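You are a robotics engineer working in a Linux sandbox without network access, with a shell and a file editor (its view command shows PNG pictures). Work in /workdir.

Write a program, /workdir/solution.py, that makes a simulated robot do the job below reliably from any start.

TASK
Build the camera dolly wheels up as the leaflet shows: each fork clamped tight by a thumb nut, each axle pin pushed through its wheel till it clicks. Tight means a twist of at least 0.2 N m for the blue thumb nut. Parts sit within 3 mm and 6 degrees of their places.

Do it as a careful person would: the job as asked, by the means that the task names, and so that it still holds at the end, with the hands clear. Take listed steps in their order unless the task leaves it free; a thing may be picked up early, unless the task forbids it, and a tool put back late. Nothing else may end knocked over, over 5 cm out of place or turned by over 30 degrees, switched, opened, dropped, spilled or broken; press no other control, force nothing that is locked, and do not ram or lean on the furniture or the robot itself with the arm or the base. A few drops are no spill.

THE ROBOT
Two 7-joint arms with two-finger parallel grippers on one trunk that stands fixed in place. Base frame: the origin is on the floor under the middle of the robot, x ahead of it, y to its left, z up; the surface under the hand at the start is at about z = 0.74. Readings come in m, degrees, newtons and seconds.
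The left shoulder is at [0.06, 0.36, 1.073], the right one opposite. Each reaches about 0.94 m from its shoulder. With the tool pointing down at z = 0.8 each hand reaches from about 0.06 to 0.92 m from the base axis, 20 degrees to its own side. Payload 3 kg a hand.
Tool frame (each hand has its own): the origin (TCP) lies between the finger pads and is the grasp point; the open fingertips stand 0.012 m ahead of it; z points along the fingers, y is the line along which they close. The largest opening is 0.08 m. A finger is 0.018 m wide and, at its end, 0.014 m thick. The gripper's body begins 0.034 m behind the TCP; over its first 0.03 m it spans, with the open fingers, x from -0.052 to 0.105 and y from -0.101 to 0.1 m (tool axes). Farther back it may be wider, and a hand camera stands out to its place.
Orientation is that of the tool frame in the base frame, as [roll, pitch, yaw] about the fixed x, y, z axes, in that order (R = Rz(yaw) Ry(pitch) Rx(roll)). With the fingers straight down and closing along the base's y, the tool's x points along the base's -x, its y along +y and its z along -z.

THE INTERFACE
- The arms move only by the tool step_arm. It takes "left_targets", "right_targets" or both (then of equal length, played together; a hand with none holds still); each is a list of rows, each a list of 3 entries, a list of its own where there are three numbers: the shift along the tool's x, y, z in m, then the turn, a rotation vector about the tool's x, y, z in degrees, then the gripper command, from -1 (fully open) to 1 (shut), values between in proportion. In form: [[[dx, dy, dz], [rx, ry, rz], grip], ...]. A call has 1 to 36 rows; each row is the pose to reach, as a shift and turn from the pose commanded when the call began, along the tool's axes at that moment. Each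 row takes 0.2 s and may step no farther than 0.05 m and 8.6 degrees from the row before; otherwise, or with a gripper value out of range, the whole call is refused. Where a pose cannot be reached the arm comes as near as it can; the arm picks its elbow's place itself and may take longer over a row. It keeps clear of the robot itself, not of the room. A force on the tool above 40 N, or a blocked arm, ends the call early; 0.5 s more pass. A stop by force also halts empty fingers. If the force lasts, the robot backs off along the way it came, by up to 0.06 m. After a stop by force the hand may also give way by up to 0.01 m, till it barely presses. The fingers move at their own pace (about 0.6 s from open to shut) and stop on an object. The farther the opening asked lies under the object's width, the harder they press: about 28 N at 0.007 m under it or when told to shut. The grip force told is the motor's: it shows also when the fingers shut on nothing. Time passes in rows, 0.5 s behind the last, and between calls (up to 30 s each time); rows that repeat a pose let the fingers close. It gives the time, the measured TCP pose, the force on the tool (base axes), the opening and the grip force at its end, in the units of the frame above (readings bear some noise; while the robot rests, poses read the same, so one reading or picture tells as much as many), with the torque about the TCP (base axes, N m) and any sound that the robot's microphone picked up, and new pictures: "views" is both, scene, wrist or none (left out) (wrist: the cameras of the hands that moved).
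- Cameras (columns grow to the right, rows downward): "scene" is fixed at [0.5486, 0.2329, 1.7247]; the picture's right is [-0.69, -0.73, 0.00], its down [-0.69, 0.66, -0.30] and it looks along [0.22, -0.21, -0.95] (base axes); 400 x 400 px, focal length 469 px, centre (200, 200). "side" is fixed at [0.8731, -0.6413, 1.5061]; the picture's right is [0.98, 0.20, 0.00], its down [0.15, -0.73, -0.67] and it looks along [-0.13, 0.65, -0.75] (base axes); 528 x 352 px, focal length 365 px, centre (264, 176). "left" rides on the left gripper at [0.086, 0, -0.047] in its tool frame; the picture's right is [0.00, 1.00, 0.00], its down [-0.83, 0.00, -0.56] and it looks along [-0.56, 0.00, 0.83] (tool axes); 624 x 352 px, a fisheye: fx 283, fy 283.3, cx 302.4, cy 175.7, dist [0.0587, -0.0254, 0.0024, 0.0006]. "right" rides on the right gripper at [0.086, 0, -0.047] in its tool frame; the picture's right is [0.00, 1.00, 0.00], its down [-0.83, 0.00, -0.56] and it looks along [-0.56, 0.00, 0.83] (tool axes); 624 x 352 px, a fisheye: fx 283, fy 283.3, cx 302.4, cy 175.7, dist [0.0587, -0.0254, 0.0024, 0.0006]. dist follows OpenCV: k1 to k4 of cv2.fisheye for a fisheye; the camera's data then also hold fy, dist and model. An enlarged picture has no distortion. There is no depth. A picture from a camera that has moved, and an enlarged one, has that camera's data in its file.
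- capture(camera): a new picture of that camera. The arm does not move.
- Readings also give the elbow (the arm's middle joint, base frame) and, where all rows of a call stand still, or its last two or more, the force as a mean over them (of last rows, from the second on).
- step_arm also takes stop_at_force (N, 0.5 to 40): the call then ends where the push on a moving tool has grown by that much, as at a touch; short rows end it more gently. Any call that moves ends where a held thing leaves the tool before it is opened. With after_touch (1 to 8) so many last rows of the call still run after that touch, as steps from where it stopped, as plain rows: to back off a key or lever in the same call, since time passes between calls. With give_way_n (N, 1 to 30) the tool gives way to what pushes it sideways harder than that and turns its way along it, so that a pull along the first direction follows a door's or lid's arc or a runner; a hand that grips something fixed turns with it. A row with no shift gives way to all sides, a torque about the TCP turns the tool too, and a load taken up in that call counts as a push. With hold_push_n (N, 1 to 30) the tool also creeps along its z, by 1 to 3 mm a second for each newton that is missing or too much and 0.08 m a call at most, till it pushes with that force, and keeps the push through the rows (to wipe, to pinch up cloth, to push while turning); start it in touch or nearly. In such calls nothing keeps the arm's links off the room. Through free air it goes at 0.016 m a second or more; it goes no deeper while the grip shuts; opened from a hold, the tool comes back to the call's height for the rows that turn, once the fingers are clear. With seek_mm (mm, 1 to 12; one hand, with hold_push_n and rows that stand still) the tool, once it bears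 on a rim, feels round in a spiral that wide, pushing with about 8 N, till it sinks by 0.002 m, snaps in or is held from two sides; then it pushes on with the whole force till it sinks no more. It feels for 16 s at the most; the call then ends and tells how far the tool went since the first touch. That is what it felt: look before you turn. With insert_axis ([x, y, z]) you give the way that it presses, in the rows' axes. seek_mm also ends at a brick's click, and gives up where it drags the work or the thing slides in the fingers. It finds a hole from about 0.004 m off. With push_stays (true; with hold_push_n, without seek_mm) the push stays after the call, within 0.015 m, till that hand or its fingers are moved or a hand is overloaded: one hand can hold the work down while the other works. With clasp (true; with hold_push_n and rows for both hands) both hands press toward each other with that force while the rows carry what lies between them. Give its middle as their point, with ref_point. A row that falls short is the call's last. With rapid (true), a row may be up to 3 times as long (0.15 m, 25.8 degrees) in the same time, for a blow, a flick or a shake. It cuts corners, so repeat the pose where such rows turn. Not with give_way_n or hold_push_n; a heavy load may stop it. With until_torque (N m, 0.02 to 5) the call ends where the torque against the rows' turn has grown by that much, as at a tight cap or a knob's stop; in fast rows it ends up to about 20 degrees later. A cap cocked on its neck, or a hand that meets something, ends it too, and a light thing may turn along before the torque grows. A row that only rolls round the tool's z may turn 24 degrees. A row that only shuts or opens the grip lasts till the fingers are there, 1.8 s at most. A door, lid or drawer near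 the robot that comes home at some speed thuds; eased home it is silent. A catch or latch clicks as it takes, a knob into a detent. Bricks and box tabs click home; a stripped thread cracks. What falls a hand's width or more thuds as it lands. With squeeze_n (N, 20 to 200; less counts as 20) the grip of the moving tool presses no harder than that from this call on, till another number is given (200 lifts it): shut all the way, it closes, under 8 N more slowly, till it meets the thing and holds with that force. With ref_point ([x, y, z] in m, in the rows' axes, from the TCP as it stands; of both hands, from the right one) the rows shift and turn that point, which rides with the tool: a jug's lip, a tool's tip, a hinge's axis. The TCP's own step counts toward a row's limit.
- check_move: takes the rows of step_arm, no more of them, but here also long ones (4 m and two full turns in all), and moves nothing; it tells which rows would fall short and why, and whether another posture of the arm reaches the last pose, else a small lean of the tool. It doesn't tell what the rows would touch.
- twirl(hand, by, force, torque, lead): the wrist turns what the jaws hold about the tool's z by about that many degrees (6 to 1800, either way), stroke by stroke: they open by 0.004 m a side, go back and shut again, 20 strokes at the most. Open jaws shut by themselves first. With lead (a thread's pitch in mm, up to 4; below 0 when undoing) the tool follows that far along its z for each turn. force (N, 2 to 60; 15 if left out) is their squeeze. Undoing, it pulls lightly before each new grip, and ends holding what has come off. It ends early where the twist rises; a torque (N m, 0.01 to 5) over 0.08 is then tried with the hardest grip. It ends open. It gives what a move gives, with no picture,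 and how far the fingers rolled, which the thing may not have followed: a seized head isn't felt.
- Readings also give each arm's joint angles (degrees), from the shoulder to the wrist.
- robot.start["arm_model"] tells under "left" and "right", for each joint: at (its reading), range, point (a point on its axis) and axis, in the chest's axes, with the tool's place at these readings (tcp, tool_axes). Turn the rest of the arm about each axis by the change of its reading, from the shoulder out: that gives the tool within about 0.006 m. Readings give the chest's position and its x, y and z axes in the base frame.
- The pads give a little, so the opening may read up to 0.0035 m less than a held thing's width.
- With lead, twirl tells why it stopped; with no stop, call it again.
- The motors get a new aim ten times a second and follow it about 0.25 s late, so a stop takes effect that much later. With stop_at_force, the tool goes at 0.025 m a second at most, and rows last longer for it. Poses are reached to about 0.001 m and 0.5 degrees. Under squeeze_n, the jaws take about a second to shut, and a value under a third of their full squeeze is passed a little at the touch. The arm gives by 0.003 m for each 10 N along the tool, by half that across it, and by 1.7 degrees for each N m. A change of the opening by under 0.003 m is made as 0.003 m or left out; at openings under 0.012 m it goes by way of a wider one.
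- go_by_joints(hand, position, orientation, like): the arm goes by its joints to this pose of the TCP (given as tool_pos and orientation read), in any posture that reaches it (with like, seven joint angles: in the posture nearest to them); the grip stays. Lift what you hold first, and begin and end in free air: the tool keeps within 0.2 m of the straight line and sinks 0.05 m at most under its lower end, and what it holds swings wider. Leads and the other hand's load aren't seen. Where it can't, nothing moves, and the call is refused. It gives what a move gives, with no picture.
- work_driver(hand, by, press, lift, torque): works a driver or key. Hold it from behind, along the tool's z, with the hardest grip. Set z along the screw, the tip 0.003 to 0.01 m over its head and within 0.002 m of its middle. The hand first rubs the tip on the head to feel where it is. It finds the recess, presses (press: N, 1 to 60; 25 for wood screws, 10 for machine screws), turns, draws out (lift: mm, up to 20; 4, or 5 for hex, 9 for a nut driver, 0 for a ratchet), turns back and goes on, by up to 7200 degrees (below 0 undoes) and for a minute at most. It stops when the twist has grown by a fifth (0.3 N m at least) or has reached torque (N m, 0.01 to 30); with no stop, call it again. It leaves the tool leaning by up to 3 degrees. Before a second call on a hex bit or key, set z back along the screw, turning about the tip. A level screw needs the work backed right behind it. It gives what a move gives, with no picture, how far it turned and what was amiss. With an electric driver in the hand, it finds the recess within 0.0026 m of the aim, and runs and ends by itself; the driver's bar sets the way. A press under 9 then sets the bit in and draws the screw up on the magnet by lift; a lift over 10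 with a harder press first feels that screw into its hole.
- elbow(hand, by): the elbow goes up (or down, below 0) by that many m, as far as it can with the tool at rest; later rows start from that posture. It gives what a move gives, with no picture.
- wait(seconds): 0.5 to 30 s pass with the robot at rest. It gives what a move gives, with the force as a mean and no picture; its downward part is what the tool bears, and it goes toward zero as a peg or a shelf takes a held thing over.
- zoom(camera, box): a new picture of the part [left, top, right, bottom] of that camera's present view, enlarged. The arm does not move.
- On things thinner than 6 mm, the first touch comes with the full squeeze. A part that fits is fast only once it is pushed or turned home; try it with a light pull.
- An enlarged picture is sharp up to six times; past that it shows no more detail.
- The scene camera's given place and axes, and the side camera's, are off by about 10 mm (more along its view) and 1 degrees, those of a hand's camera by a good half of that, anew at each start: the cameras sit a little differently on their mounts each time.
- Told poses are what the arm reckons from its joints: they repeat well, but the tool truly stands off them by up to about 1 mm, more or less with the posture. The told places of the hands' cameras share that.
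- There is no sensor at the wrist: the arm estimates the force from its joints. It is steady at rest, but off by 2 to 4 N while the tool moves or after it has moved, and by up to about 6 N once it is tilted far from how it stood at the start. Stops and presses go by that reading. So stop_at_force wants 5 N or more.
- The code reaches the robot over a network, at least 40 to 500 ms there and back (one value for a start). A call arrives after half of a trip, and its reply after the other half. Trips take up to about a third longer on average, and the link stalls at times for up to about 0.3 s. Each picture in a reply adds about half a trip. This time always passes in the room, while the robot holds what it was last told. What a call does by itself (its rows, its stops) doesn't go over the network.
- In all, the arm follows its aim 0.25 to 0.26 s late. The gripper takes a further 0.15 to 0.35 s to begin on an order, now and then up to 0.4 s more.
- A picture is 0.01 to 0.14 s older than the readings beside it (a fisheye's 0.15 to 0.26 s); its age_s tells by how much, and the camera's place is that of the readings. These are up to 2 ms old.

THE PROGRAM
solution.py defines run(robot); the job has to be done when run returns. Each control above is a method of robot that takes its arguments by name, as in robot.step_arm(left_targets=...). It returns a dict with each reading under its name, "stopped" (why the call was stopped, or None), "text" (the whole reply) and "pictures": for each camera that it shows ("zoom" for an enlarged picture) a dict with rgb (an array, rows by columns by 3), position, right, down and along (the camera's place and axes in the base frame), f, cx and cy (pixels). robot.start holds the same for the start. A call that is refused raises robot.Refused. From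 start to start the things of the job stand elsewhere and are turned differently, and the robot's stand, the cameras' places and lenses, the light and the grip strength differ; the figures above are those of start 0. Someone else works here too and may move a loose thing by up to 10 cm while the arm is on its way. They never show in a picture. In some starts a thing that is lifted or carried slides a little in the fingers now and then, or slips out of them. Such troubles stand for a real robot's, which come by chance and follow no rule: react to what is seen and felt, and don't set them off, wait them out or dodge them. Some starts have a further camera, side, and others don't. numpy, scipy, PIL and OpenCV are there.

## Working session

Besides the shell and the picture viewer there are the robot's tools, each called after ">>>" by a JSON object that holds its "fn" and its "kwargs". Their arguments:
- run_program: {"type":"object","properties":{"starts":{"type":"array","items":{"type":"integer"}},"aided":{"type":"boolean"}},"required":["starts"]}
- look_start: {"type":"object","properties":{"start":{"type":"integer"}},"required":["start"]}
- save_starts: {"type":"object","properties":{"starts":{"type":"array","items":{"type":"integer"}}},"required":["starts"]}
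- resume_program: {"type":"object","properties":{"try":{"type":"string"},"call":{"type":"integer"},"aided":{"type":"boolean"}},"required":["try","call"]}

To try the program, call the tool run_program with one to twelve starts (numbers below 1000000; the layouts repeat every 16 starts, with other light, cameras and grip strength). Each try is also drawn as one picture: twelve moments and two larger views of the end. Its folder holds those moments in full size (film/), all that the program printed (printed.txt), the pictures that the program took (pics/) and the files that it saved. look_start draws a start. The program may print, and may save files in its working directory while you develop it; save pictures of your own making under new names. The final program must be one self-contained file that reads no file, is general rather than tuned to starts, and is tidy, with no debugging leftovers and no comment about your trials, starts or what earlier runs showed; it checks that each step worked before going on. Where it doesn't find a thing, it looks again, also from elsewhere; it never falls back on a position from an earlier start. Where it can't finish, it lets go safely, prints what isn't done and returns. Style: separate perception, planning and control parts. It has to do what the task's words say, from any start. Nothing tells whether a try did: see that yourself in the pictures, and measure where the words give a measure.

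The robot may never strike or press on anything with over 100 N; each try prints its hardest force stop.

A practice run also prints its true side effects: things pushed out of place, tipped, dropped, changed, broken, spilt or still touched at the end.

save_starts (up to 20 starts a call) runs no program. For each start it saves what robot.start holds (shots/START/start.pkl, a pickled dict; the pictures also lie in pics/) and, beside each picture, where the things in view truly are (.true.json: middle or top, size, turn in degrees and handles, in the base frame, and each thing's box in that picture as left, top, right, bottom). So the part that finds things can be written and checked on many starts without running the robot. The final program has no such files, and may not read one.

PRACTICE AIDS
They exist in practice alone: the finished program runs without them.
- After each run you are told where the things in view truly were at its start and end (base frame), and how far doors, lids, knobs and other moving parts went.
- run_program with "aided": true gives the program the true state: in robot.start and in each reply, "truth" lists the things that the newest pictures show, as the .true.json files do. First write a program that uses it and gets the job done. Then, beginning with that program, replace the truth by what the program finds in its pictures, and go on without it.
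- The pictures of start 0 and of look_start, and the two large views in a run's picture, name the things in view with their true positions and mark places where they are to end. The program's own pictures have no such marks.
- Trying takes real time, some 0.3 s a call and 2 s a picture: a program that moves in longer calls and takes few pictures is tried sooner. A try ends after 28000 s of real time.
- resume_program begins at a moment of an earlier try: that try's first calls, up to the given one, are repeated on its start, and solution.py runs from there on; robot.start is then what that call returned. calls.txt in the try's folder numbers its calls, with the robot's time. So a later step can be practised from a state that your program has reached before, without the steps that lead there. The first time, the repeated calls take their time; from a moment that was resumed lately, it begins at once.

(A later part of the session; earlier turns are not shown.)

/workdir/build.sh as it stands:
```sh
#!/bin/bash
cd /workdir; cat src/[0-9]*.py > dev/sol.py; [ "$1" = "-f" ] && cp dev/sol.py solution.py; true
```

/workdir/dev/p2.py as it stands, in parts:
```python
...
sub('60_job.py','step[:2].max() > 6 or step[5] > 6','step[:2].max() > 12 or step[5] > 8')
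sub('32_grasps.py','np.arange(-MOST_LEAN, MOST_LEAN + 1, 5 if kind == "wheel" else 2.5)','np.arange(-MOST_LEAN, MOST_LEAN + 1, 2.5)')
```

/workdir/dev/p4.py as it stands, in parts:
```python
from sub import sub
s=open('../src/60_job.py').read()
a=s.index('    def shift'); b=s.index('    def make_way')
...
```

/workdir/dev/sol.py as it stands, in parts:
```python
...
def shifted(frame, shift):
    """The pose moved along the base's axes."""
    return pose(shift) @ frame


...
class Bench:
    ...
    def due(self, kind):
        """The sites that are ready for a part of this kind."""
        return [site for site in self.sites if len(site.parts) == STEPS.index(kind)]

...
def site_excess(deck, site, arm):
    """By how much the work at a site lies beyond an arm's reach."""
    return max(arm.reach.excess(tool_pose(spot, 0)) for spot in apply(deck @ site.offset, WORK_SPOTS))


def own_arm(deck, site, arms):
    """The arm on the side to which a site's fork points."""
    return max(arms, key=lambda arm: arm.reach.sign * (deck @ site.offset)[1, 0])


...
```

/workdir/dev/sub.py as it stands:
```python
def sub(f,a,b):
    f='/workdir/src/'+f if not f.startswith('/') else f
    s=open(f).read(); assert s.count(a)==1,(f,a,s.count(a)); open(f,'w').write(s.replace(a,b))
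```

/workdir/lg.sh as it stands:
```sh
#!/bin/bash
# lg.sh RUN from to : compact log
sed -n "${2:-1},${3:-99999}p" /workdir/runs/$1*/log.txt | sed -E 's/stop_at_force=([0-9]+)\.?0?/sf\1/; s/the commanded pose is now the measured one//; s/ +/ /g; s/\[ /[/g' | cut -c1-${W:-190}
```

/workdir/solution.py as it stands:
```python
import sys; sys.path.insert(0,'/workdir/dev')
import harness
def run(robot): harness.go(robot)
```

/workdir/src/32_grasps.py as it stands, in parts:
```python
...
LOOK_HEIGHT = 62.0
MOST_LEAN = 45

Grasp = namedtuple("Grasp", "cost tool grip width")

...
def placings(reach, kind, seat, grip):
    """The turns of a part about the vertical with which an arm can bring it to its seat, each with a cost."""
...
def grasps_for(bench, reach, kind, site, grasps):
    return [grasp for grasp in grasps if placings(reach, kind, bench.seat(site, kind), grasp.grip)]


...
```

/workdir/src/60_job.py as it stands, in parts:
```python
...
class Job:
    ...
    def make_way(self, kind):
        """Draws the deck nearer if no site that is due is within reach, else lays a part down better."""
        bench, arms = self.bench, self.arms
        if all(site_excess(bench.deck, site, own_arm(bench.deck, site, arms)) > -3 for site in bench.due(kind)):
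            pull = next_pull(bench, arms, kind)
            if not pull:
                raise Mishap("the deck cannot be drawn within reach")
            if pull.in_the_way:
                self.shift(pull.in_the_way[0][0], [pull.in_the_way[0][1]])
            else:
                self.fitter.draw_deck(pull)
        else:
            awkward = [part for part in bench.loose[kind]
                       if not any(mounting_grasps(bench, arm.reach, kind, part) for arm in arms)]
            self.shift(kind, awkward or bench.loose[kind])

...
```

```bash
cd /workdir; for r in 55 43 44 46; do echo == $r; grep -E "along_its_way.* nut|until_torque|screw_nut|!!|END" runs/035_start$r/log.txt | sed -E 's/ +/ /g; s/the commanded pose is now the measured one//; s/\[ /[/g; s/rapid=True until_torque=0.2//; s/hd.*Tz/Tz/' | cut -c1-150; done
```

```text
== 55
 289.2 #111 !! seize a nut is no longer where it was
 371.1 #137 along_its_way p35 nut 0.83 [0. 0. 6.8 -0. 0. -0. ]
 383.6 #142 == screw_nut right 6.8
 480.2 #188 r 10  [652.1 -101.5 773.9] Tz -0.09 w25.0/39 j7 -156.5 stopped in row 2 (right hand): the torque grew by the amount asked;  
 485.6 #192 r 11  [651.3 -101.7 773.7] Tz -0.02 w24.8/39 j7 -169.0 stopped in row 2 (right hand): the torque grew by the amount asked;  
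 489.9 #196 along_its_way p36 nut 0.00 [-0. 0.2 -0.3 -0.1 -0. 0. ]
 497.1 #199 along_its_way p37 nut 0.84 [0.2 -0. 0.1 -0. 0. -0. ]
 532.8 #217 along_its_way p40 nut 0.84 [0.2 0.1 6.4 -0.1 0. -0. ]
 546.0 #222 == screw_nut left 6.4
 642.7 #268 l 10  [633.2 -2.1 773.8] Tz 0.34 w24.8/39 j7 65.7 stopped in row 2 (left hand): the torque grew by the amount asked;  
 647.8 #272 l 11  [634. -1.7 774.7] Tz 0.0 w24.4/39 j7 86.1 stopped in row 2 (left hand): the torque grew by the amount asked;  
 653.1 #276 along_its_way p41 nut 0.76 [-0. 0. -0.9 0. 0. -0. ]
 664.7 #282 !! mount a nut slipped from the fingers
 718.4 #304 along_its_way p47 nut 0.80 [-0. 0.1 5.9 -0.1 0.1 -0. ]
 732.1 #309 == screw_nut left 5.9
 818.9 #351 l 10  [752.6 16.7 773.6] Tz 0.21 w24.8/39 j7 68.2 stopped in row 2 (left hand): the torque grew by the amount asked;  
 823.6 #355 l 11  [752.6 17.2 773.7] Tz 0.17 w24.8/39 j7 87.6 stopped in row 2 (left hand): the torque grew by the amount asked;  
 829.0 #359 along_its_way p48 nut 0.71 [-0.1 0. -0.7 0. -0.1 -0. ]
 868.3 #377 along_its_way p51 nut 0.84 [0.3 0.2 6.5 -0.2 0.2 0. ]
 881.1 #382 == screw_nut right 6.5
 977.2 #428 r 10  [765.7 -81.7 773.7] Tz -0.2 w24.8/39 j7 -158.4 stopped in row 2 (right hand): the torque grew by the amount asked;  
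 982.0 #432 r 11  [765.5 -82. 774.5] Tz -0.08 w24.8/39 j7 -174.3 stopped in row 2 (right hand): the torque grew by the amount asked;  
 986.5 #436 along_its_way p52 nut 0.00 [-0. 0.1 -0.8 0. -0. 0. ]
 993.7 #439 along_its_way p53 nut 0.86 [0.3 0.1 0.1 -0.2 0.1 0. ]
1084.0 #491 !! mount a wheel slipped from the fingers
1357.9 #619 END real 2406s pics 88
== 43
 289.1 #111 !! bring the far right site is out of reach
 408.4 #153 along_its_way p41 nut 0.87 [-0.1 -0.1 6.3 -0. -0. -0. ]
 421.2 #158 == screw_nut right 6.3
 513.7 #204 r 9  [646.8 -92. 773.9] Tz -0.23 w24.4/42 j7 -134.2 stopped in row 2 (right hand): the torque grew by the amount asked;  
 519.2 #208 r 11  [646.4 -92.5 775.2] Tz 0.04 w24.4/43 j7 -179.6 stopped in row 2 (right hand): the torque grew by the amount asked;  
 524.5 #212 along_its_way p42 nut 0.88 [-0.1 0. -0.2 0.1 -0.1 -0. ]
 570.3 #233 along_its_way p46 nut 0.90 [0.4 0.1 6.2 -0.1 0.2 -0. ]
 583.2 #238 == screw_nut right 6.2
 682.2 #284 r 10  [764.5 -68.4 774.1] Tz -0.22 w24.4/43 j7 -174.7 stopped in row 2 (right hand): the torque grew by the amount asked;  
 686.1 #287 r 10  [764.5 -68.5 774.1] Tz -0.15 w24.4/43 j7 -173.2 stopped in row 2 (right hand): the torque grew by the amount asked;  
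 691.3 #291 along_its_way p47 nut 0.76 [0.3 0. -0.5 0. 0.2 -0. ]
 731.3 #310 along_its_way p50 nut 0.84 [-0. 0. 6.2 -0.1 -0. -0. ]
 745.1 #315 == screw_nut left 6.2
 841.8 #361 l 10  [628.8 9.5 773.7] Tz 0.23 w24.8/43 j7 68.2 stopped in row 2 (left hand): the torque grew by the amount asked;  
 846.9 #365 l 11  [628.6 9.2 774.2] Tz 0.04 w24.4/43 j7 87.5 stopped in row 2 (left hand): the torque grew by the amount asked;  
 852.5 #369 along_its_way p51 nut 0.81 [-0.1 0.1 -0.8 -0.1 -0.1 -0. ]
 885.8 #386 along_its_way p54 nut 0.76 [-0.1 -0. 6.7 -0.1 -0. -0. ]
 899.8 #391 == screw_nut left 6.7
 997.1 #437 l 10  [747.9 27.9 773.4] Tz 0.27 w24.8/43 j7 63.8 stopped in row 2 (left hand): the torque grew by the amount asked;  
1002.3 #441 l 10  [747.9 28. 773.6] Tz 0.27 w24.8/43 j7 85.8 stopped in row 2 (left hand): the torque grew by the amount asked;  
1008.4 #445 along_its_way p55 nut 0.80 [-0.2 0.2 -0.6 -0. -0.2 -0. ]
1331.8 #611 END real 2352s pics 87
== 44
 184.1 #63 !! seize a fork is no longer where it was
 376.1 #152 along_its_way p42 nut 0.85 [-0.3 -0.2 6.6 0. -0.1 -0. ]
 389.3 #157 == screw_nut left 6.6
 499.0 #211 l 10  [604.9 -31.2 773.6] Tz -0.05 w24.8/30 j7 64.6 stopped in row 2 (left hand): the torque grew by the amount asked;  
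 503.9 #215 l 10  [605.6 -31.1 774.3] Tz -0.12 w24.8/30 j7 80.3 stopped in row 2 (left hand): the torque grew by the amount asked;  
 508.8 #219 along_its_way p43 nut 0.81 [-0.1 0.1 -0.9 -0.1 -0.2 -0. ]
 540.1 #236 along_its_way p46 nut 0.84 [-0.2 -0.1 6.5 0.1 0.1 0. ]
 553.1 #241 == screw_nut left 6.5
 662.5 #295 l 10  [723.7 -9.8 774. ] Tz 0.04 w24.8/30 j7 61.1 stopped in row 2 (left hand): the torque grew by the amount asked;  
 667.4 #299 l 10  [724.4 -9.5 774.2] Tz 0.01 w24.5/30 j7 58.4 stopped in row 2 (left hand): the torque grew by the amount asked;  
 671.7 #303 l 10  [724.3 -10. 773.8] Tz -0.15 w24.8/30 j7 80.1 stopped in row 2 (left hand): the torque grew by the amount asked;  
 675.8 #306 l 10  [723.5 -9.8 773.8] Tz 0.13 w25.2/30 j7 40.1 stopped in row 4 (left hand): the torque grew by the amount asked;  
 680.6 #310 l 10  [723.7 -10.2 773.9] Tz -0.07 w25.2/30 j7 84.1 stopped in row 2 (left hand): the torque grew by the amount asked;  
 684.6 #313 l 10  [723.4 -9.9 774.2] Tz 0.03 w25.2/30 j7 82.4 stopped in row 2 (left hand): the torque grew by the amount asked;  
 689.6 #317 along_its_way p47 nut 0.83 [-0.1 0. -0.1 0.1 0. -0. ]
 729.4 #336 along_its_way p50 nut 0.80 [0.1 0. 6.7 -0.1 0.1 -0. ]
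 741.7 #341 == screw_nut right 6.7
 846.6 #395 r 9  [622. -126.6 774.2] Tz 0.18 w24.8/30 j7 -136.8 stopped in row 2 (right hand): the torque grew by the amount asked;  
 851.5 #399 r 11  [621.2 -126.7 774.2] Tz -0.02 w24.8/30 j7 -175.4 stopped in row 2 (right hand): the torque grew by the amount asked;  
 856.2 #403 along_its_way p51 nut 0.84 [0.1 0. -1. 0. -0. -0. ]
 898.3 #422 along_its_way p54 nut 0.86 [0.4 0.1 6.5 -0.1 0.2 -0. ]
 910.3 #427 == screw_nut right 6.5
1019.9 #481 r 10  [739.5 -108.3 773.9] Tz 0.15 w24.8/30 j7 -148.8 stopped in row 2 (right hand): the torque grew by the amount asked;  
1024.8 #485 r 10  [739.8 -108.7 773.8] Tz 0.22 w24.8/30 j7 -145.0 stopped in row 3 (right hand): the torque grew by the amount asked;  
1029.7 #489 r 10  [740.2 -109.2 774.3] Tz 0.14 w24.8/30 j7 -144.2 stopped in row 3 (right hand): the torque grew by the amount asked;  
1034.7 #493 r 10  [740.1 -109.5 773.8] Tz 0.13 w24.8/30 j7 -104.2 stopped in row 4 (right hand): the torque grew by the amount asked;  
1040.2 #497 r 10  [738.8 -109.4 773.4] Tz 0.06 w24.5/30 j7 -149.6 stopped in row 2 (right hand): the torque grew by the amount asked;  
1044.7 #501 r 10  [739. -110. 773.3] Tz 0.04 w24.8/30 j7 -171.1 stopped in row 2 (right hand): the torque grew by the amount asked;  
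1049.1 #505 along_its_way p55 nut 0.78 [0.2 0. -0.8 0. -0. -0. ]
1320.2 #649 !! seize a pin is no longer where it was
1398.9 #680 END real 2468s pics 90
== 46
 379.9 #134 along_its_way p33 nut 0.86 [-0. -0.1 6.7 0. -0. -0. ]
 394.3 #139 == screw_nut left 6.7
 502.6 #189 l 10  [606.2 0.4 773.8] Tz -0.09 w24.9/33 j7 65.8 stopped in row 2 (left hand): the torque grew by the amount asked;  
 507.9 #193 l 11  [605.2 0.1 773.3] Tz 0.05 w25.2/33 j7 73.4 stopped in row 2 (left hand): the torque grew by the amount asked;  
 515.2 #198 along_its_way p34 nut 0.78 [-0.1 0.1 -0.5 -0.1 -0.2 0. ]
 548.4 #215 along_its_way p37 nut 0.84 [-0.1 -0.1 6.8 -0.1 0. -0. ]
 562.5 #220 == screw_nut left 6.8
 669.5 #270 l 10  [724.9 -9.4 774.7] Tz 0.21 w24.6/33 j7 68.8 stopped in row 2 (left hand): the torque grew by the amount asked;  
 675.0 #274 l 11  [725.3 -9.3 774.8] Tz 0.16 w24.3/34 j7 86.5 stopped in row 2 (left hand): the torque grew by the amount asked;  
 681.5 #278 along_its_way p38 nut 0.84 [0.1 0. -0.8 -0.1 -0.1 -0. ]
 729.2 #301 along_its_way p43 nut 0.83 [0.4 0.1 6.5 -0.1 0.2 -0. ]
 742.7 #306 == screw_nut right 6.5
 844.7 #356 r 9  [598.6 -98.5 774. ] Tz 0.19 w24.9/33 j7 -144.8 stopped in row 2 (right hand): the torque grew by the amount asked;  
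 849.7 #360 r 10  [598.8 -98.2 774.7] Tz 0.0 w24.3/33 j7 -163.7 stopped in row 2 (right hand): the torque grew by the amount asked;  
 856.4 #365 along_its_way p44 nut 0.88 [0.5 -0.1 -0.9 0.1 0.1 -0. ]
 897.4 #384 along_its_way p47 nut 0.82 [0.3 -0.1 6. -0. 0.1 -0. ]
 910.7 #389 == screw_nut right 6.0
1008.8 #435 r 10  [720.2 -110.4 773.3] Tz 0.21 w24.9/33 j7 75.5 
1015.5 #439 r 10  [719.6 -109.6 773.6] Tz 0.23 w24.9/33 j7 -151.8 stopped in row 2 (right hand): the torque grew by the amount asked;  
1020.6 #443 r 10  [719.4 -109.7 773.6] Tz 0.32 w24.9/33 j7 -169.6 stopped in row 2 (right hand): the torque grew by the amount asked;  
1025.5 #447 along_its_way p48 nut 0.92 [0.3 -0.2 -0.4 0.2 0. 0. ]
1376.7 #622 END real 2495s pics 82
```

View /workdir/runs/035_start55/film.png

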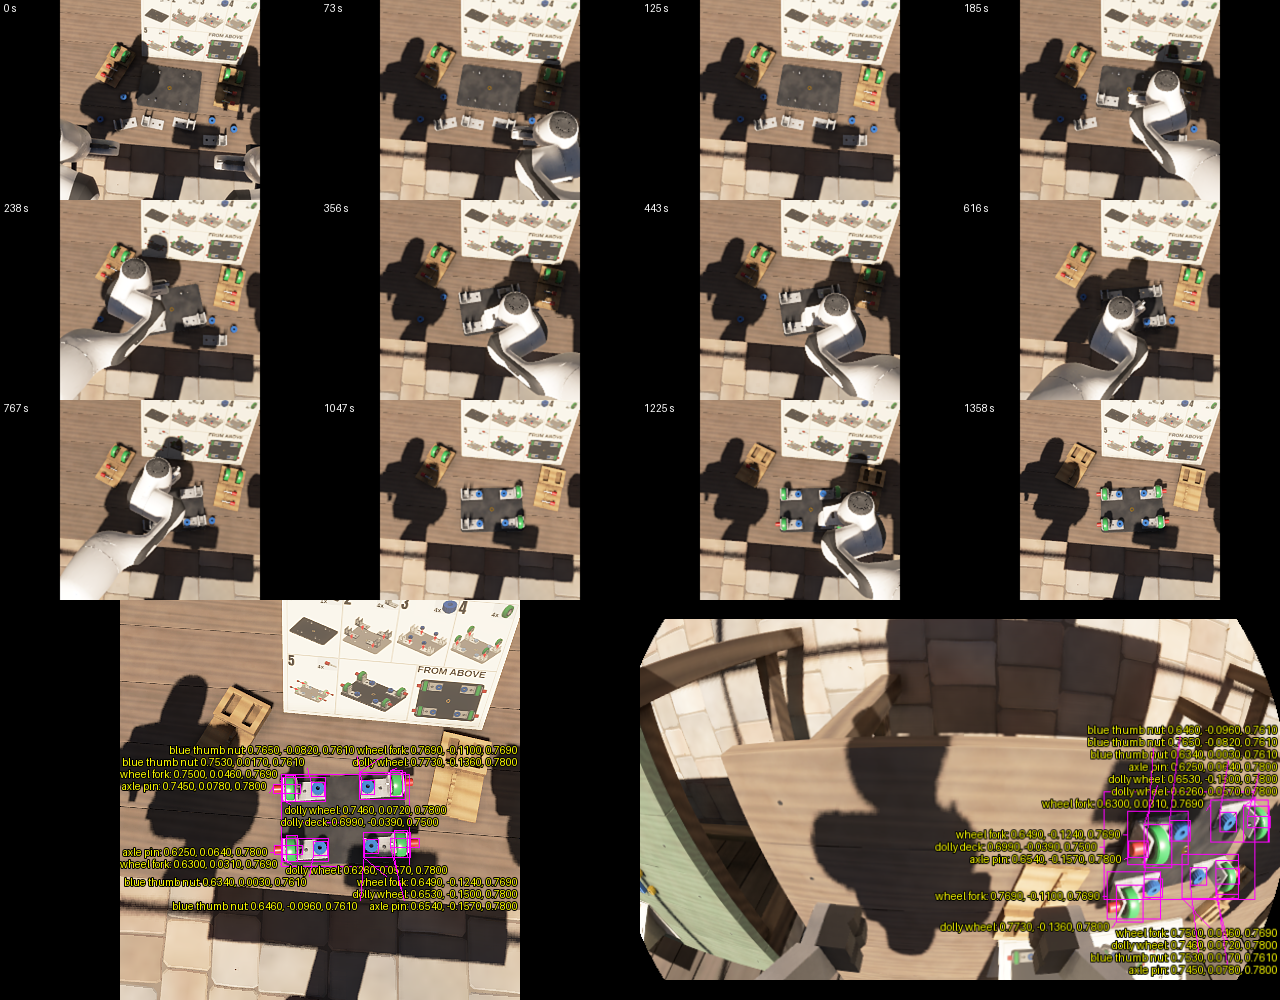

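```bash
cd /workdir; grep -n "out of reach" runs/035_start43/log.txt; W=170 ./lg.sh 035_start43 135 235 | grep -v " [lr] [0-9]* " 
```

```text
214: 289.1 #111 !! bring the far right site is out of reach
 187.9 #60 == finish_fork left near left
 189.2 #62 relocate p24 fork 0.80 [-1.2 2.2 0.2 -0.1 -0.2 0.2] at [698.3 19. 748.2] 88.4 
 189.2 #62 ==== advance [1, 0, 0, 0] deck [759. -31.7] 88.2
 189.2 #62 == mount right fork [601.2 -76. 740. ] near right
 189.2 #62 == seize right fork [601.2 -76. 740. ] 
 196.5 #65 relocate p25 fork 0.84 [0.3 0.3 0.2 0. 0. 0.3] at [601.5 -76.3 740.2] -85.1 
 203.7 #69 == place_fork right near right
 203.7 #69 == bring right near right
 206.5 #71 held_pose p26 fork 0.81 [0.1 -0.3 -0.1 0.3 0. -0.3] at [731. -80.7 769. ] -92.2 
 206.5 #71 relocate p26 marks 0.64 [-2.4 1.2 -0. -0. -0. -0. ] at [757.7 -34. 740. ] 88.2 
 215.1 #76 == finish_fork right near right
 216.4 #78 relocate p27 fork 0.84 [0. 0.1 0. 0.5 0.1 0.2] at [696.3 -82.2 748. ] -91.6 
 216.4 #78 ==== advance [1, 1, 0, 0] deck [757.7 -34. ] 88.2
 216.4 #78 == make_way fork
 216.4 #78 == draw_deck left near left [-72. -12. 0.]
 225.9 #81 relocate p28 fork 0.72 [0.9 0.8 0. 0. -0. 0. ] at [698.5 18.8 748. ] 88.2 
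 237.7 #87 == find_deck
 240.2 #89 detect p29 deck 9.6s 0.62[695.8 -29.9 748. ]/101/t0 0.15[725. -148.5 748. ]/104/t0
 240.2 #89 ==== advance [1, 1, 0, 0] deck [695.8 -29.9] 101.4
 240.2 #89 == mount left fork [616.5 116.9 740. ] far left
 240.2 #89 == seize left fork [616.5 116.9 740. ] 
 254.6 #91 relocate p30 fork 0.78 [-0.3 -0.6 -0.1 0. -0. 0.3] at [617.1 116.5 739.9] 79.9 
 262.0 #95 == place_fork left far left
 262.0 #95 == bring left far left
 265.2 #97 held_pose p31 fork 0.77 [-0.2 -0.1 -0.1 -0.7 -0.3 0.2] at [777.9 37.2 769.8] 101.4 
 265.2 #97 relocate p31 marks 0.78 [-0.1 0.4 -0.2 0. 0. 0.1] at [695.5 -30.1 739.8] 101.5 
 273.2 #102 == finish_fork left far left
 274.5 #104 relocate p32 fork 0.82 [0.1 -0.1 -0.2 -0.5 -0. -0.2] at [744.4 31. 747.8] 101.3 
 274.5 #104 ==== advance [1, 1, 1, 0] deck [695.5 -30.1] 101.5
 274.5 #104 == mount right fork [625.9 -194.3 740. ] far right
 274.5 #104 == seize right fork [625.9 -194.3 740. ] 
 281.2 #107 relocate p33 fork 0.84 [0.1 0.4 -0.1 0. -0. -0.4] at [626.3 -194.4 739.9] -89.4 
 289.1 #111 == place_fork right far right
 289.1 #111 == bring right far right
 289.1 #111 !! bring the far right site is out of reach
 289.1 #111 == free_hand
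 290.7 #112 == lay_down right
 298.9 #116 == find_deck
 301.8 #118 detect p34 deck 12.7s 0.57[695.5 -31.4 747.9]/101/t0 0.16[578.5 -53.8 748. ]/100/t0
 301.8 #118 ==== advance [1, 1, 1, 0] deck [695.5 -31.4] 101.4
 301.8 #118 == search fork 
 316.7 #120 detect_stray p35 fork 38.7s 0.68[640. -240.6 755.1]/-120/t0 0.32[764.7 -235.7 755. ]/17/t0 0.64[639.7 -240.7 755.5]/-120/t0 0.53[732.3 -243.3 768. ]/14/t178 0
 316.7 #120 -> search True
 316.7 #120 ==== advance [1, 1, 1, 0] deck [695.5 -31.4] 101.4
 316.7 #120 == mount right fork [654.2 -216.5 740. ] far right
 316.7 #120 == seize right fork [654.2 -216.5 740. ] 
 349.0 #122 relocate p36 fork 0.88 [-0.4 -0.4 0.1 0. 0. -0.1] at [654. -216. 740.1] -120.6 
```

```bash
cd /workdir; ./build.sh -f; awk 'length>120' solution.py; python3 -c "import solution"; wc solution.py; cp solution.py dev/sol_v2_1720.py
```

```text
 1896 11165 90727 solution.py
```

```bash
cd /workdir/dev; python3 - <<'E'
from sub import sub
sub('32_grasps.py','''    return [grasp for grasp in grasps if placings(reach, kind, bench.seat(site, kind), grasp.grip)]
''','''    """Those of the grasps with which the site is reached, even if it turns out a little farther off."""
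    seat = shifted(bench.seat(site, kind), REACH_DOUBT * X)
    return [grasp for grasp in grasps if placings(reach, kind, seat, grasp.grip)]
''')
sub('32_grasps.py','''MOST_LEAN = 45
''','''MOST_LEAN = 45
REACH_DOUBT = 3.0
''')
sub('60_job.py','''        if all(site_excess(bench.deck, site, own_arm(bench.deck, site, arms)) > -3 for site in bench.due(kind)):
''','''        excess = min(site_excess(bench.deck, site, own_arm(bench.deck, site, arms)) for site in bench.due(kind))
        if excess > -2 * REACH_DOUBT:
''')
E
cd ..; ./build.sh -f; awk 'length>120' solution.py; time python3 dev/dry.py 2>&1 | tail -50
```

```text
2 4s fRn(r25) fLn(r14) 
    PULL left near left [-96. -24.] c39 -> [696. -27.]/105 hit 0 rack 0 ex [-115, -132, -29, -15] 
    fLf(r15) fRf(r15) nRn(r25) nRf(r25) nLn(r25) nLf(r12) wLn(r7,l7) wLf(r18,l7) wRn(r8,l25) wRf(r15,l25) pRn(r5) pRf(r7,l5) pLn(r5) pLf(r9)
3 6s fLn(r25) fRn(r14) 
    PULL right near right [-120.   12.] c33 -> [685. -26.]/85 hit 0 rack 0 ex [-124, -151, -16, -47] 
    fRf(r14) fLf(r15) nLn(r25) nRn(r25) nRf(r25) nLf(r8) wRn(r8) wRf(r19,l5) wLn(r8,l25) wLf(r11,l27) pLn(r5) pRn(r5) pRf(r5) pLf(r6,l7)
4 7s fRn(r20) fLn(r16) 
    PULL right near right [-84.  72.] c84 -> [737. -23.]/66 hit 0 rack 0 ex [-65, -103, 53, -24] 
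    fRf(r18) 
    PULL left near left [-84. -36.] c63 -> [672. -46.]/83 hit 5 rack 0 ex [-124, -171, -15, -68] 
    fLf(r15) nLn(r14) nLf(r25) nRn(r14) nRf(r20) wRn(r7,l7) wRf(r18,l10) wLn(r7,l2) wLf(r18,l10) pLn(r5) pLf(r5) pRn(r5) pRf(r5)
5 5s fLn(r23) fRn(r23) 
    PULL left near left [-108.  -60.] c42 -> [679. -41.]/104 hit 0 rack 0 ex [-121, -153, -38, -36] 
    fLf(r16) fRf(r3) nRn(r25) nRf(r25) nLn(r18) nLf(r25) wLn(r7,l12) wLf(r17,l15) wRn(r8) wRf(r18,l7) pRn(r5) pLn(r6) pLf(r5) pRf(r5)
6 9s fLn(r25) 
    PULL right near left [-84.  36.] c92 -> [734.  -0.]/114 hit 0 rack 0 ex [-94, -70, -19, 46] 
    fRn(r16) fLf(r15) 
    PULL right near right [-84.  24.] c18 -> [668.  12.]/98 hit 0 rack 0 ex [-158, -143, -62, -31] 
    fRf(r16) nRn(r25) nRf(r25) nLn(r25) nLf(r4) wLn(r6,l5) wLf(r18,l10) wRn(r7,l2) wRf(r19,l2) pRn(r5) pRf(r9) pLn(r5) pLf(r6,l2)
7 6s fLn(r14) fRn(r25) 
    PULL left near left [-108.  -36.] c41 -> [694. -40.]/104 hit 0 rack 0 ex [-110, -140, -24, -23] 
    fRf(r15) fLf(r15) nLn(r25) nLf(r11) nRn(r11) nRf(r4) wRn(r7,l2) wRf(r18,l7) wLn(r8,l25) wLf(r7,l30) pLn(r6) pRn(r5) pRf(r6) pLf(r6,l10)
8 9s fLn(r23) fRn(r14) 
    PULL left near left [-120.  -84.] c78 -> [712. -52.]/98 hit 0 rack 0 ex [-89, -132, 2, -16] 
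    fRf(r8) fLf(r16) nLn(r20) nRn(r12) nRf(r4) 
    PULL right far right [-24.   0.] c6 -> [688. -52.]/98 hit 0 rack 0 ex [-109, -154, -18, -39] 
    nLf(r25) wLn(r8,l2) wLf(r18,l7) wRn(r7) wRf(r19) pRn(r5) pRf(r6,l2) pLn(r5) pLf(r9)
9 7s fLn(r23) fRn(r25) 
    PULL right near right [-120.  -12.] c22 -> [689. -26.]/90 hit 0 rack 0 ex [-122, -146, -18, -37] 
    fLf(r15) fRf(r17) nRn(r25) nRf(r18) nLn(r25) nLf(r20) wLn(r7,l2) wLf(r19,l5) wRn(r8) wRf(r18,l7) pRn(r5) pRf(r5) pLn(r5) pLf(r6,l2)
10 6s fRn(r25) fRn!X(r22) 
    PULL right near left [-108.  -48.] c22 -> [688. -93.]/112 hit 0 rack 0 ex [-82, -141, -15, -25] 
    fLf(r19) fRf(r25) nRn(r9) nRf(r15) nLn(r25) nLf(r25) wRn(r8,l2) wRf(r19,l5) wLn(r8,l27) wLf(r11,l27) pLn(r5) pRn(r5) pRf(r6,l2) pLf(r7,l5)
11 7s fLn(r24) fRn(r19) 
    PULL left near left [-72. -12.] c31 -> [695. -33.]/98 hit 0 rack 0 ex [-113, -139, -19, -25] 
    fLf(r15) fRf(r15) nRn(r25) nRf(r11) nLn(r25) nLf(r25) wLn(r7,l22) wRn(r7,l7) wRf(r18,l7) wLf(r13,l27) pLn(r5) pLf(r6,l2) pRn(r5) pRf(r9)
12 8s fRn(r14) fLn(r15) 
    PULL right near right [-120.   84.] c77 -> [716.  -9.]/77 hit 0 rack 0 ex [-100, -116, 14, -22] 
    fRf(r16) 
    PULL left near left [-60. -84.] c36 -> [675. -73.]/97 hit 0 rack 0 ex [-108, -175, -17, -60] 
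    fLf(r25) nLn(r25) nLf(r10) nRn(r12) nRf(r13) wRn(r7,l10) wRf(r17,l12) wLn(r7,l2) wLf(r19,l5) pLn(r5) pLf(r6) pRn(r5) pRf(r9)
13 6s fLn(r15) fRn(r14) 
    PULL left near left [-72. -60.] c58 -> [703. -53.]/107 hit 0 rack 0 ex [-95, -134, -15, -16] 
    fRf(r15) fLf(r15) nLn(r25) nLf(r9) nRn(r25) nRf(r9) wRn(r8,l7) wRf(r18,l7) wLn(r7,l25) wLf(r12,l37) pLn(r6) pLf(r6,l5) pRn(r5) pRf(r9)
14 7s fLn(r25) fRn(r20) 
    PULL left near left [-120.  -24.] c69 -> [695. -18.]/94 hit 0 rack 0 ex [-121, -136, -20, -25] 
    fLf(r15) fRf(r15) nRn(r10) nRf(r25) nLn(r25) nLf(r25) wLn(r8,l5) wLf(r18,l10) wRn(r8,l2) wRf(r19,l5) pRn(r5) pRf(r6,l2) pLn(r5) pLf(r7,l2)
15 6s fLn(r25) fRn(r25) 
    PULL right near right [-108.  -24.] c23 -> [676. -42.]/87 hit 0 rack 0 ex [-123, -165, -17, -59] 
    fRf(r11) fLf(r18) nLn(r25) nLf(r15) nRn(r18) nRf(r25) wRn(r7,l5) wRf(r18,l7) wLn(r7,l15) wLf(r16,l22) pLn(r4) pLf(r5) pRn(r5) pRf(r9)
real	1m45.301s
user	1m41.:00s
sys	0m1.305s
```

>>> {"fn": "run_program", "kwargs": {"starts": [47,48,49,50]}}

```text
start 47: the program ran to its end; ended at 1266 s after 627 calls; force stops 0; side effects: none; picture: runs/036_start47/film.png
truly, at the start (base frame, m): dolly deck middle [0.774, -0.007, 0.75], turned -82.0 degrees; wheel fork middle [0.628, 0.014, 0.761], turned 88.0 degrees; dolly wheel middle [0.892, 0.294, 0.771], turned -165.0 degrees; wheel fork middle [0.63, 0.167, 0.761], turned 92.0 degrees; dolly wheel middle [0.904, 0.246, 0.771], turned -165.0 degrees; wheel fork middle [0.614, -0.087, 0.761], turned -93.0 degrees; dolly wheel middle [0.852, -0.24, 0.771], turned -161.0 degrees; wheel fork middle [0.631, -0.228, 0.761], turned -71.0 degrees; dolly wheel middle [0.869, -0.287, 0.771], turned -161.0 degrees; blue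 thumb nut middle [0.62, 0.294, 0.748], turned -82.0 degrees; axle pin middle [0.791, 0.247, 0.756], turned -137.0 degrees; blue thumb nut middle [0.72, 0.192, 0.748], turned -111.0 degrees; axle pin middle [0.831, 0.257, 0.756], turned -137.0 degrees; blue thumb nut middle [0.631, -0.368, 0.748], turned -70.0 degrees; axle pin middle [0.758, -0.304, 0.756], turned -132.0 degrees; blue thumb nut middle [0.663, -0.309, 0.748], turned -54.0 degrees
truly, at the end (base frame, m): dolly deck middle [0.675, -0.031, 0.75], turned -104.0 degrees; wheel fork middle [0.635, 0.059, 0.769], turned -104.0 degrees; dolly wheel middle [0.641, 0.084, 0.78], turned 168.0 degrees; wheel fork middle [0.752, 0.031, 0.769], turned -104.0 degrees; dolly wheel middle [0.758, 0.057, 0.78], turned 168.0 degrees; wheel fork middle [0.599, -0.093, 0.769], turned 75.0 degrees; dolly wheel middle [0.593, -0.118, 0.78], turned -12.0 degrees; wheel fork middle [0.716, -0.121, 0.769], turned 75.0 degrees; dolly wheel middle [0.71, -0.147, 0.78], turned -13.0 degrees; blue thumb nut middle [0.629, 0.031, 0.761], turned -94.0 degrees; axle pin middle [0.642, 0.091, 0.78], turned 166.0 degrees; blue thumb nut middle [0.746, 0.003, 0.761], turned -95.0 degrees; axle pin middle [0.759, 0.063, 0.781], turned -17.0 degrees; blue thumb nut middle [0.605, -0.066, 0.761], turned 70.0 degrees; axle pin middle [0.592, -0.125, 0.78], turned -9.0 degrees; blue thumb nut middle [0.722, -0.094, 0.761], turned 93.0 degrees
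Looking again: a pin is no longer where it was.

start 48: the program ran to its end; ended at 1283 s after 609 calls; force stops 0; side effects: none; picture: runs/036_start48/film.png
truly, at the start (base frame, m): dolly deck middle [0.801, -0.048, 0.75], turned -111.0 degrees; wheel fork middle [0.615, 0.029, 0.761], turned 96.0 degrees; dolly wheel middle [0.864, 0.289, 0.771], turned -153.0 degrees; wheel fork middle [0.62, 0.159, 0.761], turned 80.0 degrees; dolly wheel middle [0.886, 0.244, 0.771], turned -153.0 degrees; wheel fork middle [0.605, -0.089, 0.761], turned -111.0 degrees; dolly wheel middle [0.858, -0.282, 0.771], turned -153.0 degrees; wheel fork middle [0.624, -0.21, 0.761], turned -105.0 degrees; dolly wheel middle [0.881, -0.326, 0.771], turned -153.0 degrees; blue thumb nut middle [0.699, 0.16, 0.748], turned -117.0 degrees; axle pin middle [0.775, 0.221, 0.756], turned -125.0 degrees; blue thumb nut middle [0.687, 0.239, 0.748], turned -118.0 degrees; axle pin middle [0.813, 0.239, 0.756], turned -125.0 degrees; blue thumb nut middle [0.653, -0.375, 0.748], turned -97.0 degrees; axle pin middle [0.774, -0.358, 0.756], turned -124.0 degrees; blue thumb nut middle [0.666, -0.294, 0.748], turned -106.0 degrees
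truly, at the end (base frame, m): dolly deck middle [0.677, -0.024, 0.75], turned -91.0 degrees; wheel fork middle [0.619, 0.056, 0.769], turned -93.0 degrees; dolly wheel middle [0.618, 0.082, 0.78], turned 0.0 degrees; wheel fork middle [0.739, 0.053, 0.769], turned -92.0 degrees; dolly wheel middle [0.738, 0.081, 0.78], turned 180.0 degrees; wheel fork middle [0.616, -0.101, 0.769], turned 87.0 degrees; dolly wheel middle [0.616, -0.127, 0.78], turned 1.0 degrees; wheel fork middle [0.736, -0.103, 0.769], turned 90.0 degrees; dolly wheel middle [0.736, -0.129, 0.78], turned 180.0 degrees; blue thumb nut middle [0.738, 0.025, 0.761], turned -42.0 degrees; axle pin middle [0.618, 0.089, 0.78], turned 7.0 degrees; blue thumb nut middle [0.618, 0.027, 0.761], turned -134.0 degrees; axle pin middle [0.738, 0.086, 0.781], turned -5.0 degrees; blue thumb nut middle [0.617, -0.073, 0.761], turned 73.0 degrees; axle pin middle [0.616, -0.134, 0.78], turned 178.0 degrees; blue thumb nut middle [0.736, -0.075, 0.761], turned 38.0 degrees
Looking again: a fork slipped from the fingers.

start 49: the program ran to its end; ended at 1564 s after 641 calls; force stops 0; side effects: none; picture: runs/036_start49/film.png
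truly, at the start (base frame, m): dolly deck middle [0.766, -0.017, 0.75], turned -87.0 degrees; wheel fork middle [0.597, 0.013, 0.761], turned 92.0 degrees; dolly wheel middle [0.833, 0.288, 0.771], turned -172.0 degrees; wheel fork middle [0.622, 0.127, 0.761], turned 79.0 degrees; dolly wheel middle [0.839, 0.238, 0.771], turned -172.0 degrees; wheel fork middle [0.593, -0.106, 0.761], turned -89.0 degrees; dolly wheel middle [0.909, -0.292, 0.771], turned -180.0 degrees; wheel fork middle [0.628, -0.216, 0.761], turned -78.0 degrees; dolly wheel middle [0.91, -0.342, 0.771], turned -180.0 degrees; blue thumb nut middle [0.594, 0.209, 0.748], turned -120.0 degrees; axle pin middle [0.727, 0.254, 0.756], turned -145.0 degrees; blue thumb nut middle [0.661, 0.28, 0.748], turned -76.0 degrees; axle pin middle [0.768, 0.259, 0.756], turned -145.0 degrees; blue thumb nut middle [0.701, -0.388, 0.748], turned -98.0 degrees; axle pin middle [0.8, -0.324, 0.756], turned -150.0 degrees; blue thumb nut middle [0.733, -0.283, 0.748], turned -68.0 degrees
truly, at the end (base frame, m): dolly deck middle [0.689, -0.052, 0.75], turned -71.0 degrees; wheel fork middle [0.607, 0.002, 0.769], turned -71.0 degrees; dolly wheel middle [0.598, 0.028, 0.78], turned 18.0 degrees; wheel fork middle [0.72, 0.042, 0.769], turned -71.0 degrees; dolly wheel middle [0.712, 0.068, 0.78], turned 19.0 degrees; wheel fork middle [0.659, -0.145, 0.769], turned 108.0 degrees; dolly wheel middle [0.668, -0.169, 0.78], turned -160.0 degrees; wheel fork middle [0.771, -0.105, 0.769], turned 109.0 degrees; dolly wheel middle [0.78, -0.13, 0.78], turned -159.0 degrees; blue thumb nut middle [0.616, -0.024, 0.761], turned -102.0 degrees; axle pin middle [0.596, 0.034, 0.78], turned -163.0 degrees; blue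 thumb nut middle [0.729, 0.015, 0.761], turned -66.0 degrees; axle pin middle [0.71, 0.073, 0.78], turned -158.0 degrees; blue thumb nut middle [0.649, -0.119, 0.761], turned 75.0 degrees; axle pin middle [0.671, -0.176, 0.78], turned 22.0 degrees; blue thumb nut middle [0.762, -0.079, 0.761], turned 142.0 degrees
Looking again: the fingers met something on the way to a pin.

start 50: the program ran to its end; ended at 1244 s after 613 calls; force stops 0; side effects: none; picture: runs/036_start50/film.png
truly, at the start (base frame, m): dolly deck middle [0.782, -0.02, 0.75], turned -89.0 degrees; wheel fork middle [0.604, 0.043, 0.761], turned 98.0 degrees; dolly wheel middle [0.864, 0.267, 0.771], turned 172.0 degrees; wheel fork middle [0.618, 0.153, 0.761], turned 85.0 degrees; dolly wheel middle [0.856, 0.218, 0.771], turned 172.0 degrees; wheel fork middle [0.646, -0.065, 0.761], turned -78.0 degrees; dolly wheel middle [0.922, -0.283, 0.771], turned 177.0 degrees; wheel fork middle [0.645, -0.219, 0.761], turned -82.0 degrees; dolly wheel middle [0.921, -0.333, 0.771], turned 177.0 degrees; blue thumb nut middle [0.606, 0.244, 0.748], turned -93.0 degrees; axle pin middle [0.752, 0.263, 0.756], turned -160.0 degrees; blue thumb nut middle [0.676, 0.159, 0.748], turned -80.0 degrees; axle pin middle [0.794, 0.256, 0.756], turned -160.0 degrees; blue thumb nut middle [0.68, -0.345, 0.748], turned -91.0 degrees; axle pin middle [0.811, -0.308, 0.756], turned -153.0 degrees; blue thumb nut middle [0.606, -0.303, 0.748], turned -119.0 degrees
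truly, at the end (base frame, m): dolly deck middle [0.691, -0.02, 0.75], turned -82.0 degrees; wheel fork middle [0.62, 0.05, 0.769], turned -81.0 degrees; dolly wheel middle [0.735, 0.093, 0.78], turned 14.0 degrees; wheel fork middle [0.74, 0.066, 0.769], turned -84.0 degrees; dolly wheel middle [0.617, 0.077, 0.78], turned 8.0 degrees; wheel fork middle [0.642, -0.105, 0.769], turned 98.0 degrees; dolly wheel middle [0.764, -0.115, 0.78], turned -172.0 degrees; wheel fork middle [0.76, -0.089, 0.769], turned 97.0 degrees; dolly wheel middle [0.646, -0.131, 0.78], turned -171.0 degrees; blue thumb nut middle [0.624, 0.022, 0.761], turned -109.0 degrees; axle pin middle [0.616, 0.082, 0.78], turned 34.0 degrees; blue thumb nut middle [0.743, 0.038, 0.761], turned -103.0 degrees; axle pin middle [0.734, 0.098, 0.781], turned -1.0 degrees; blue thumb nut middle [0.638, -0.077, 0.761], turned 76.0 degrees; axle pin middle [0.647, -0.138, 0.78], turned 30.0 degrees; blue thumb nut middle [0.757, -0.062, 0.761], turned 173.0 degrees
Looking again: a nut slipped from the fingers.
```

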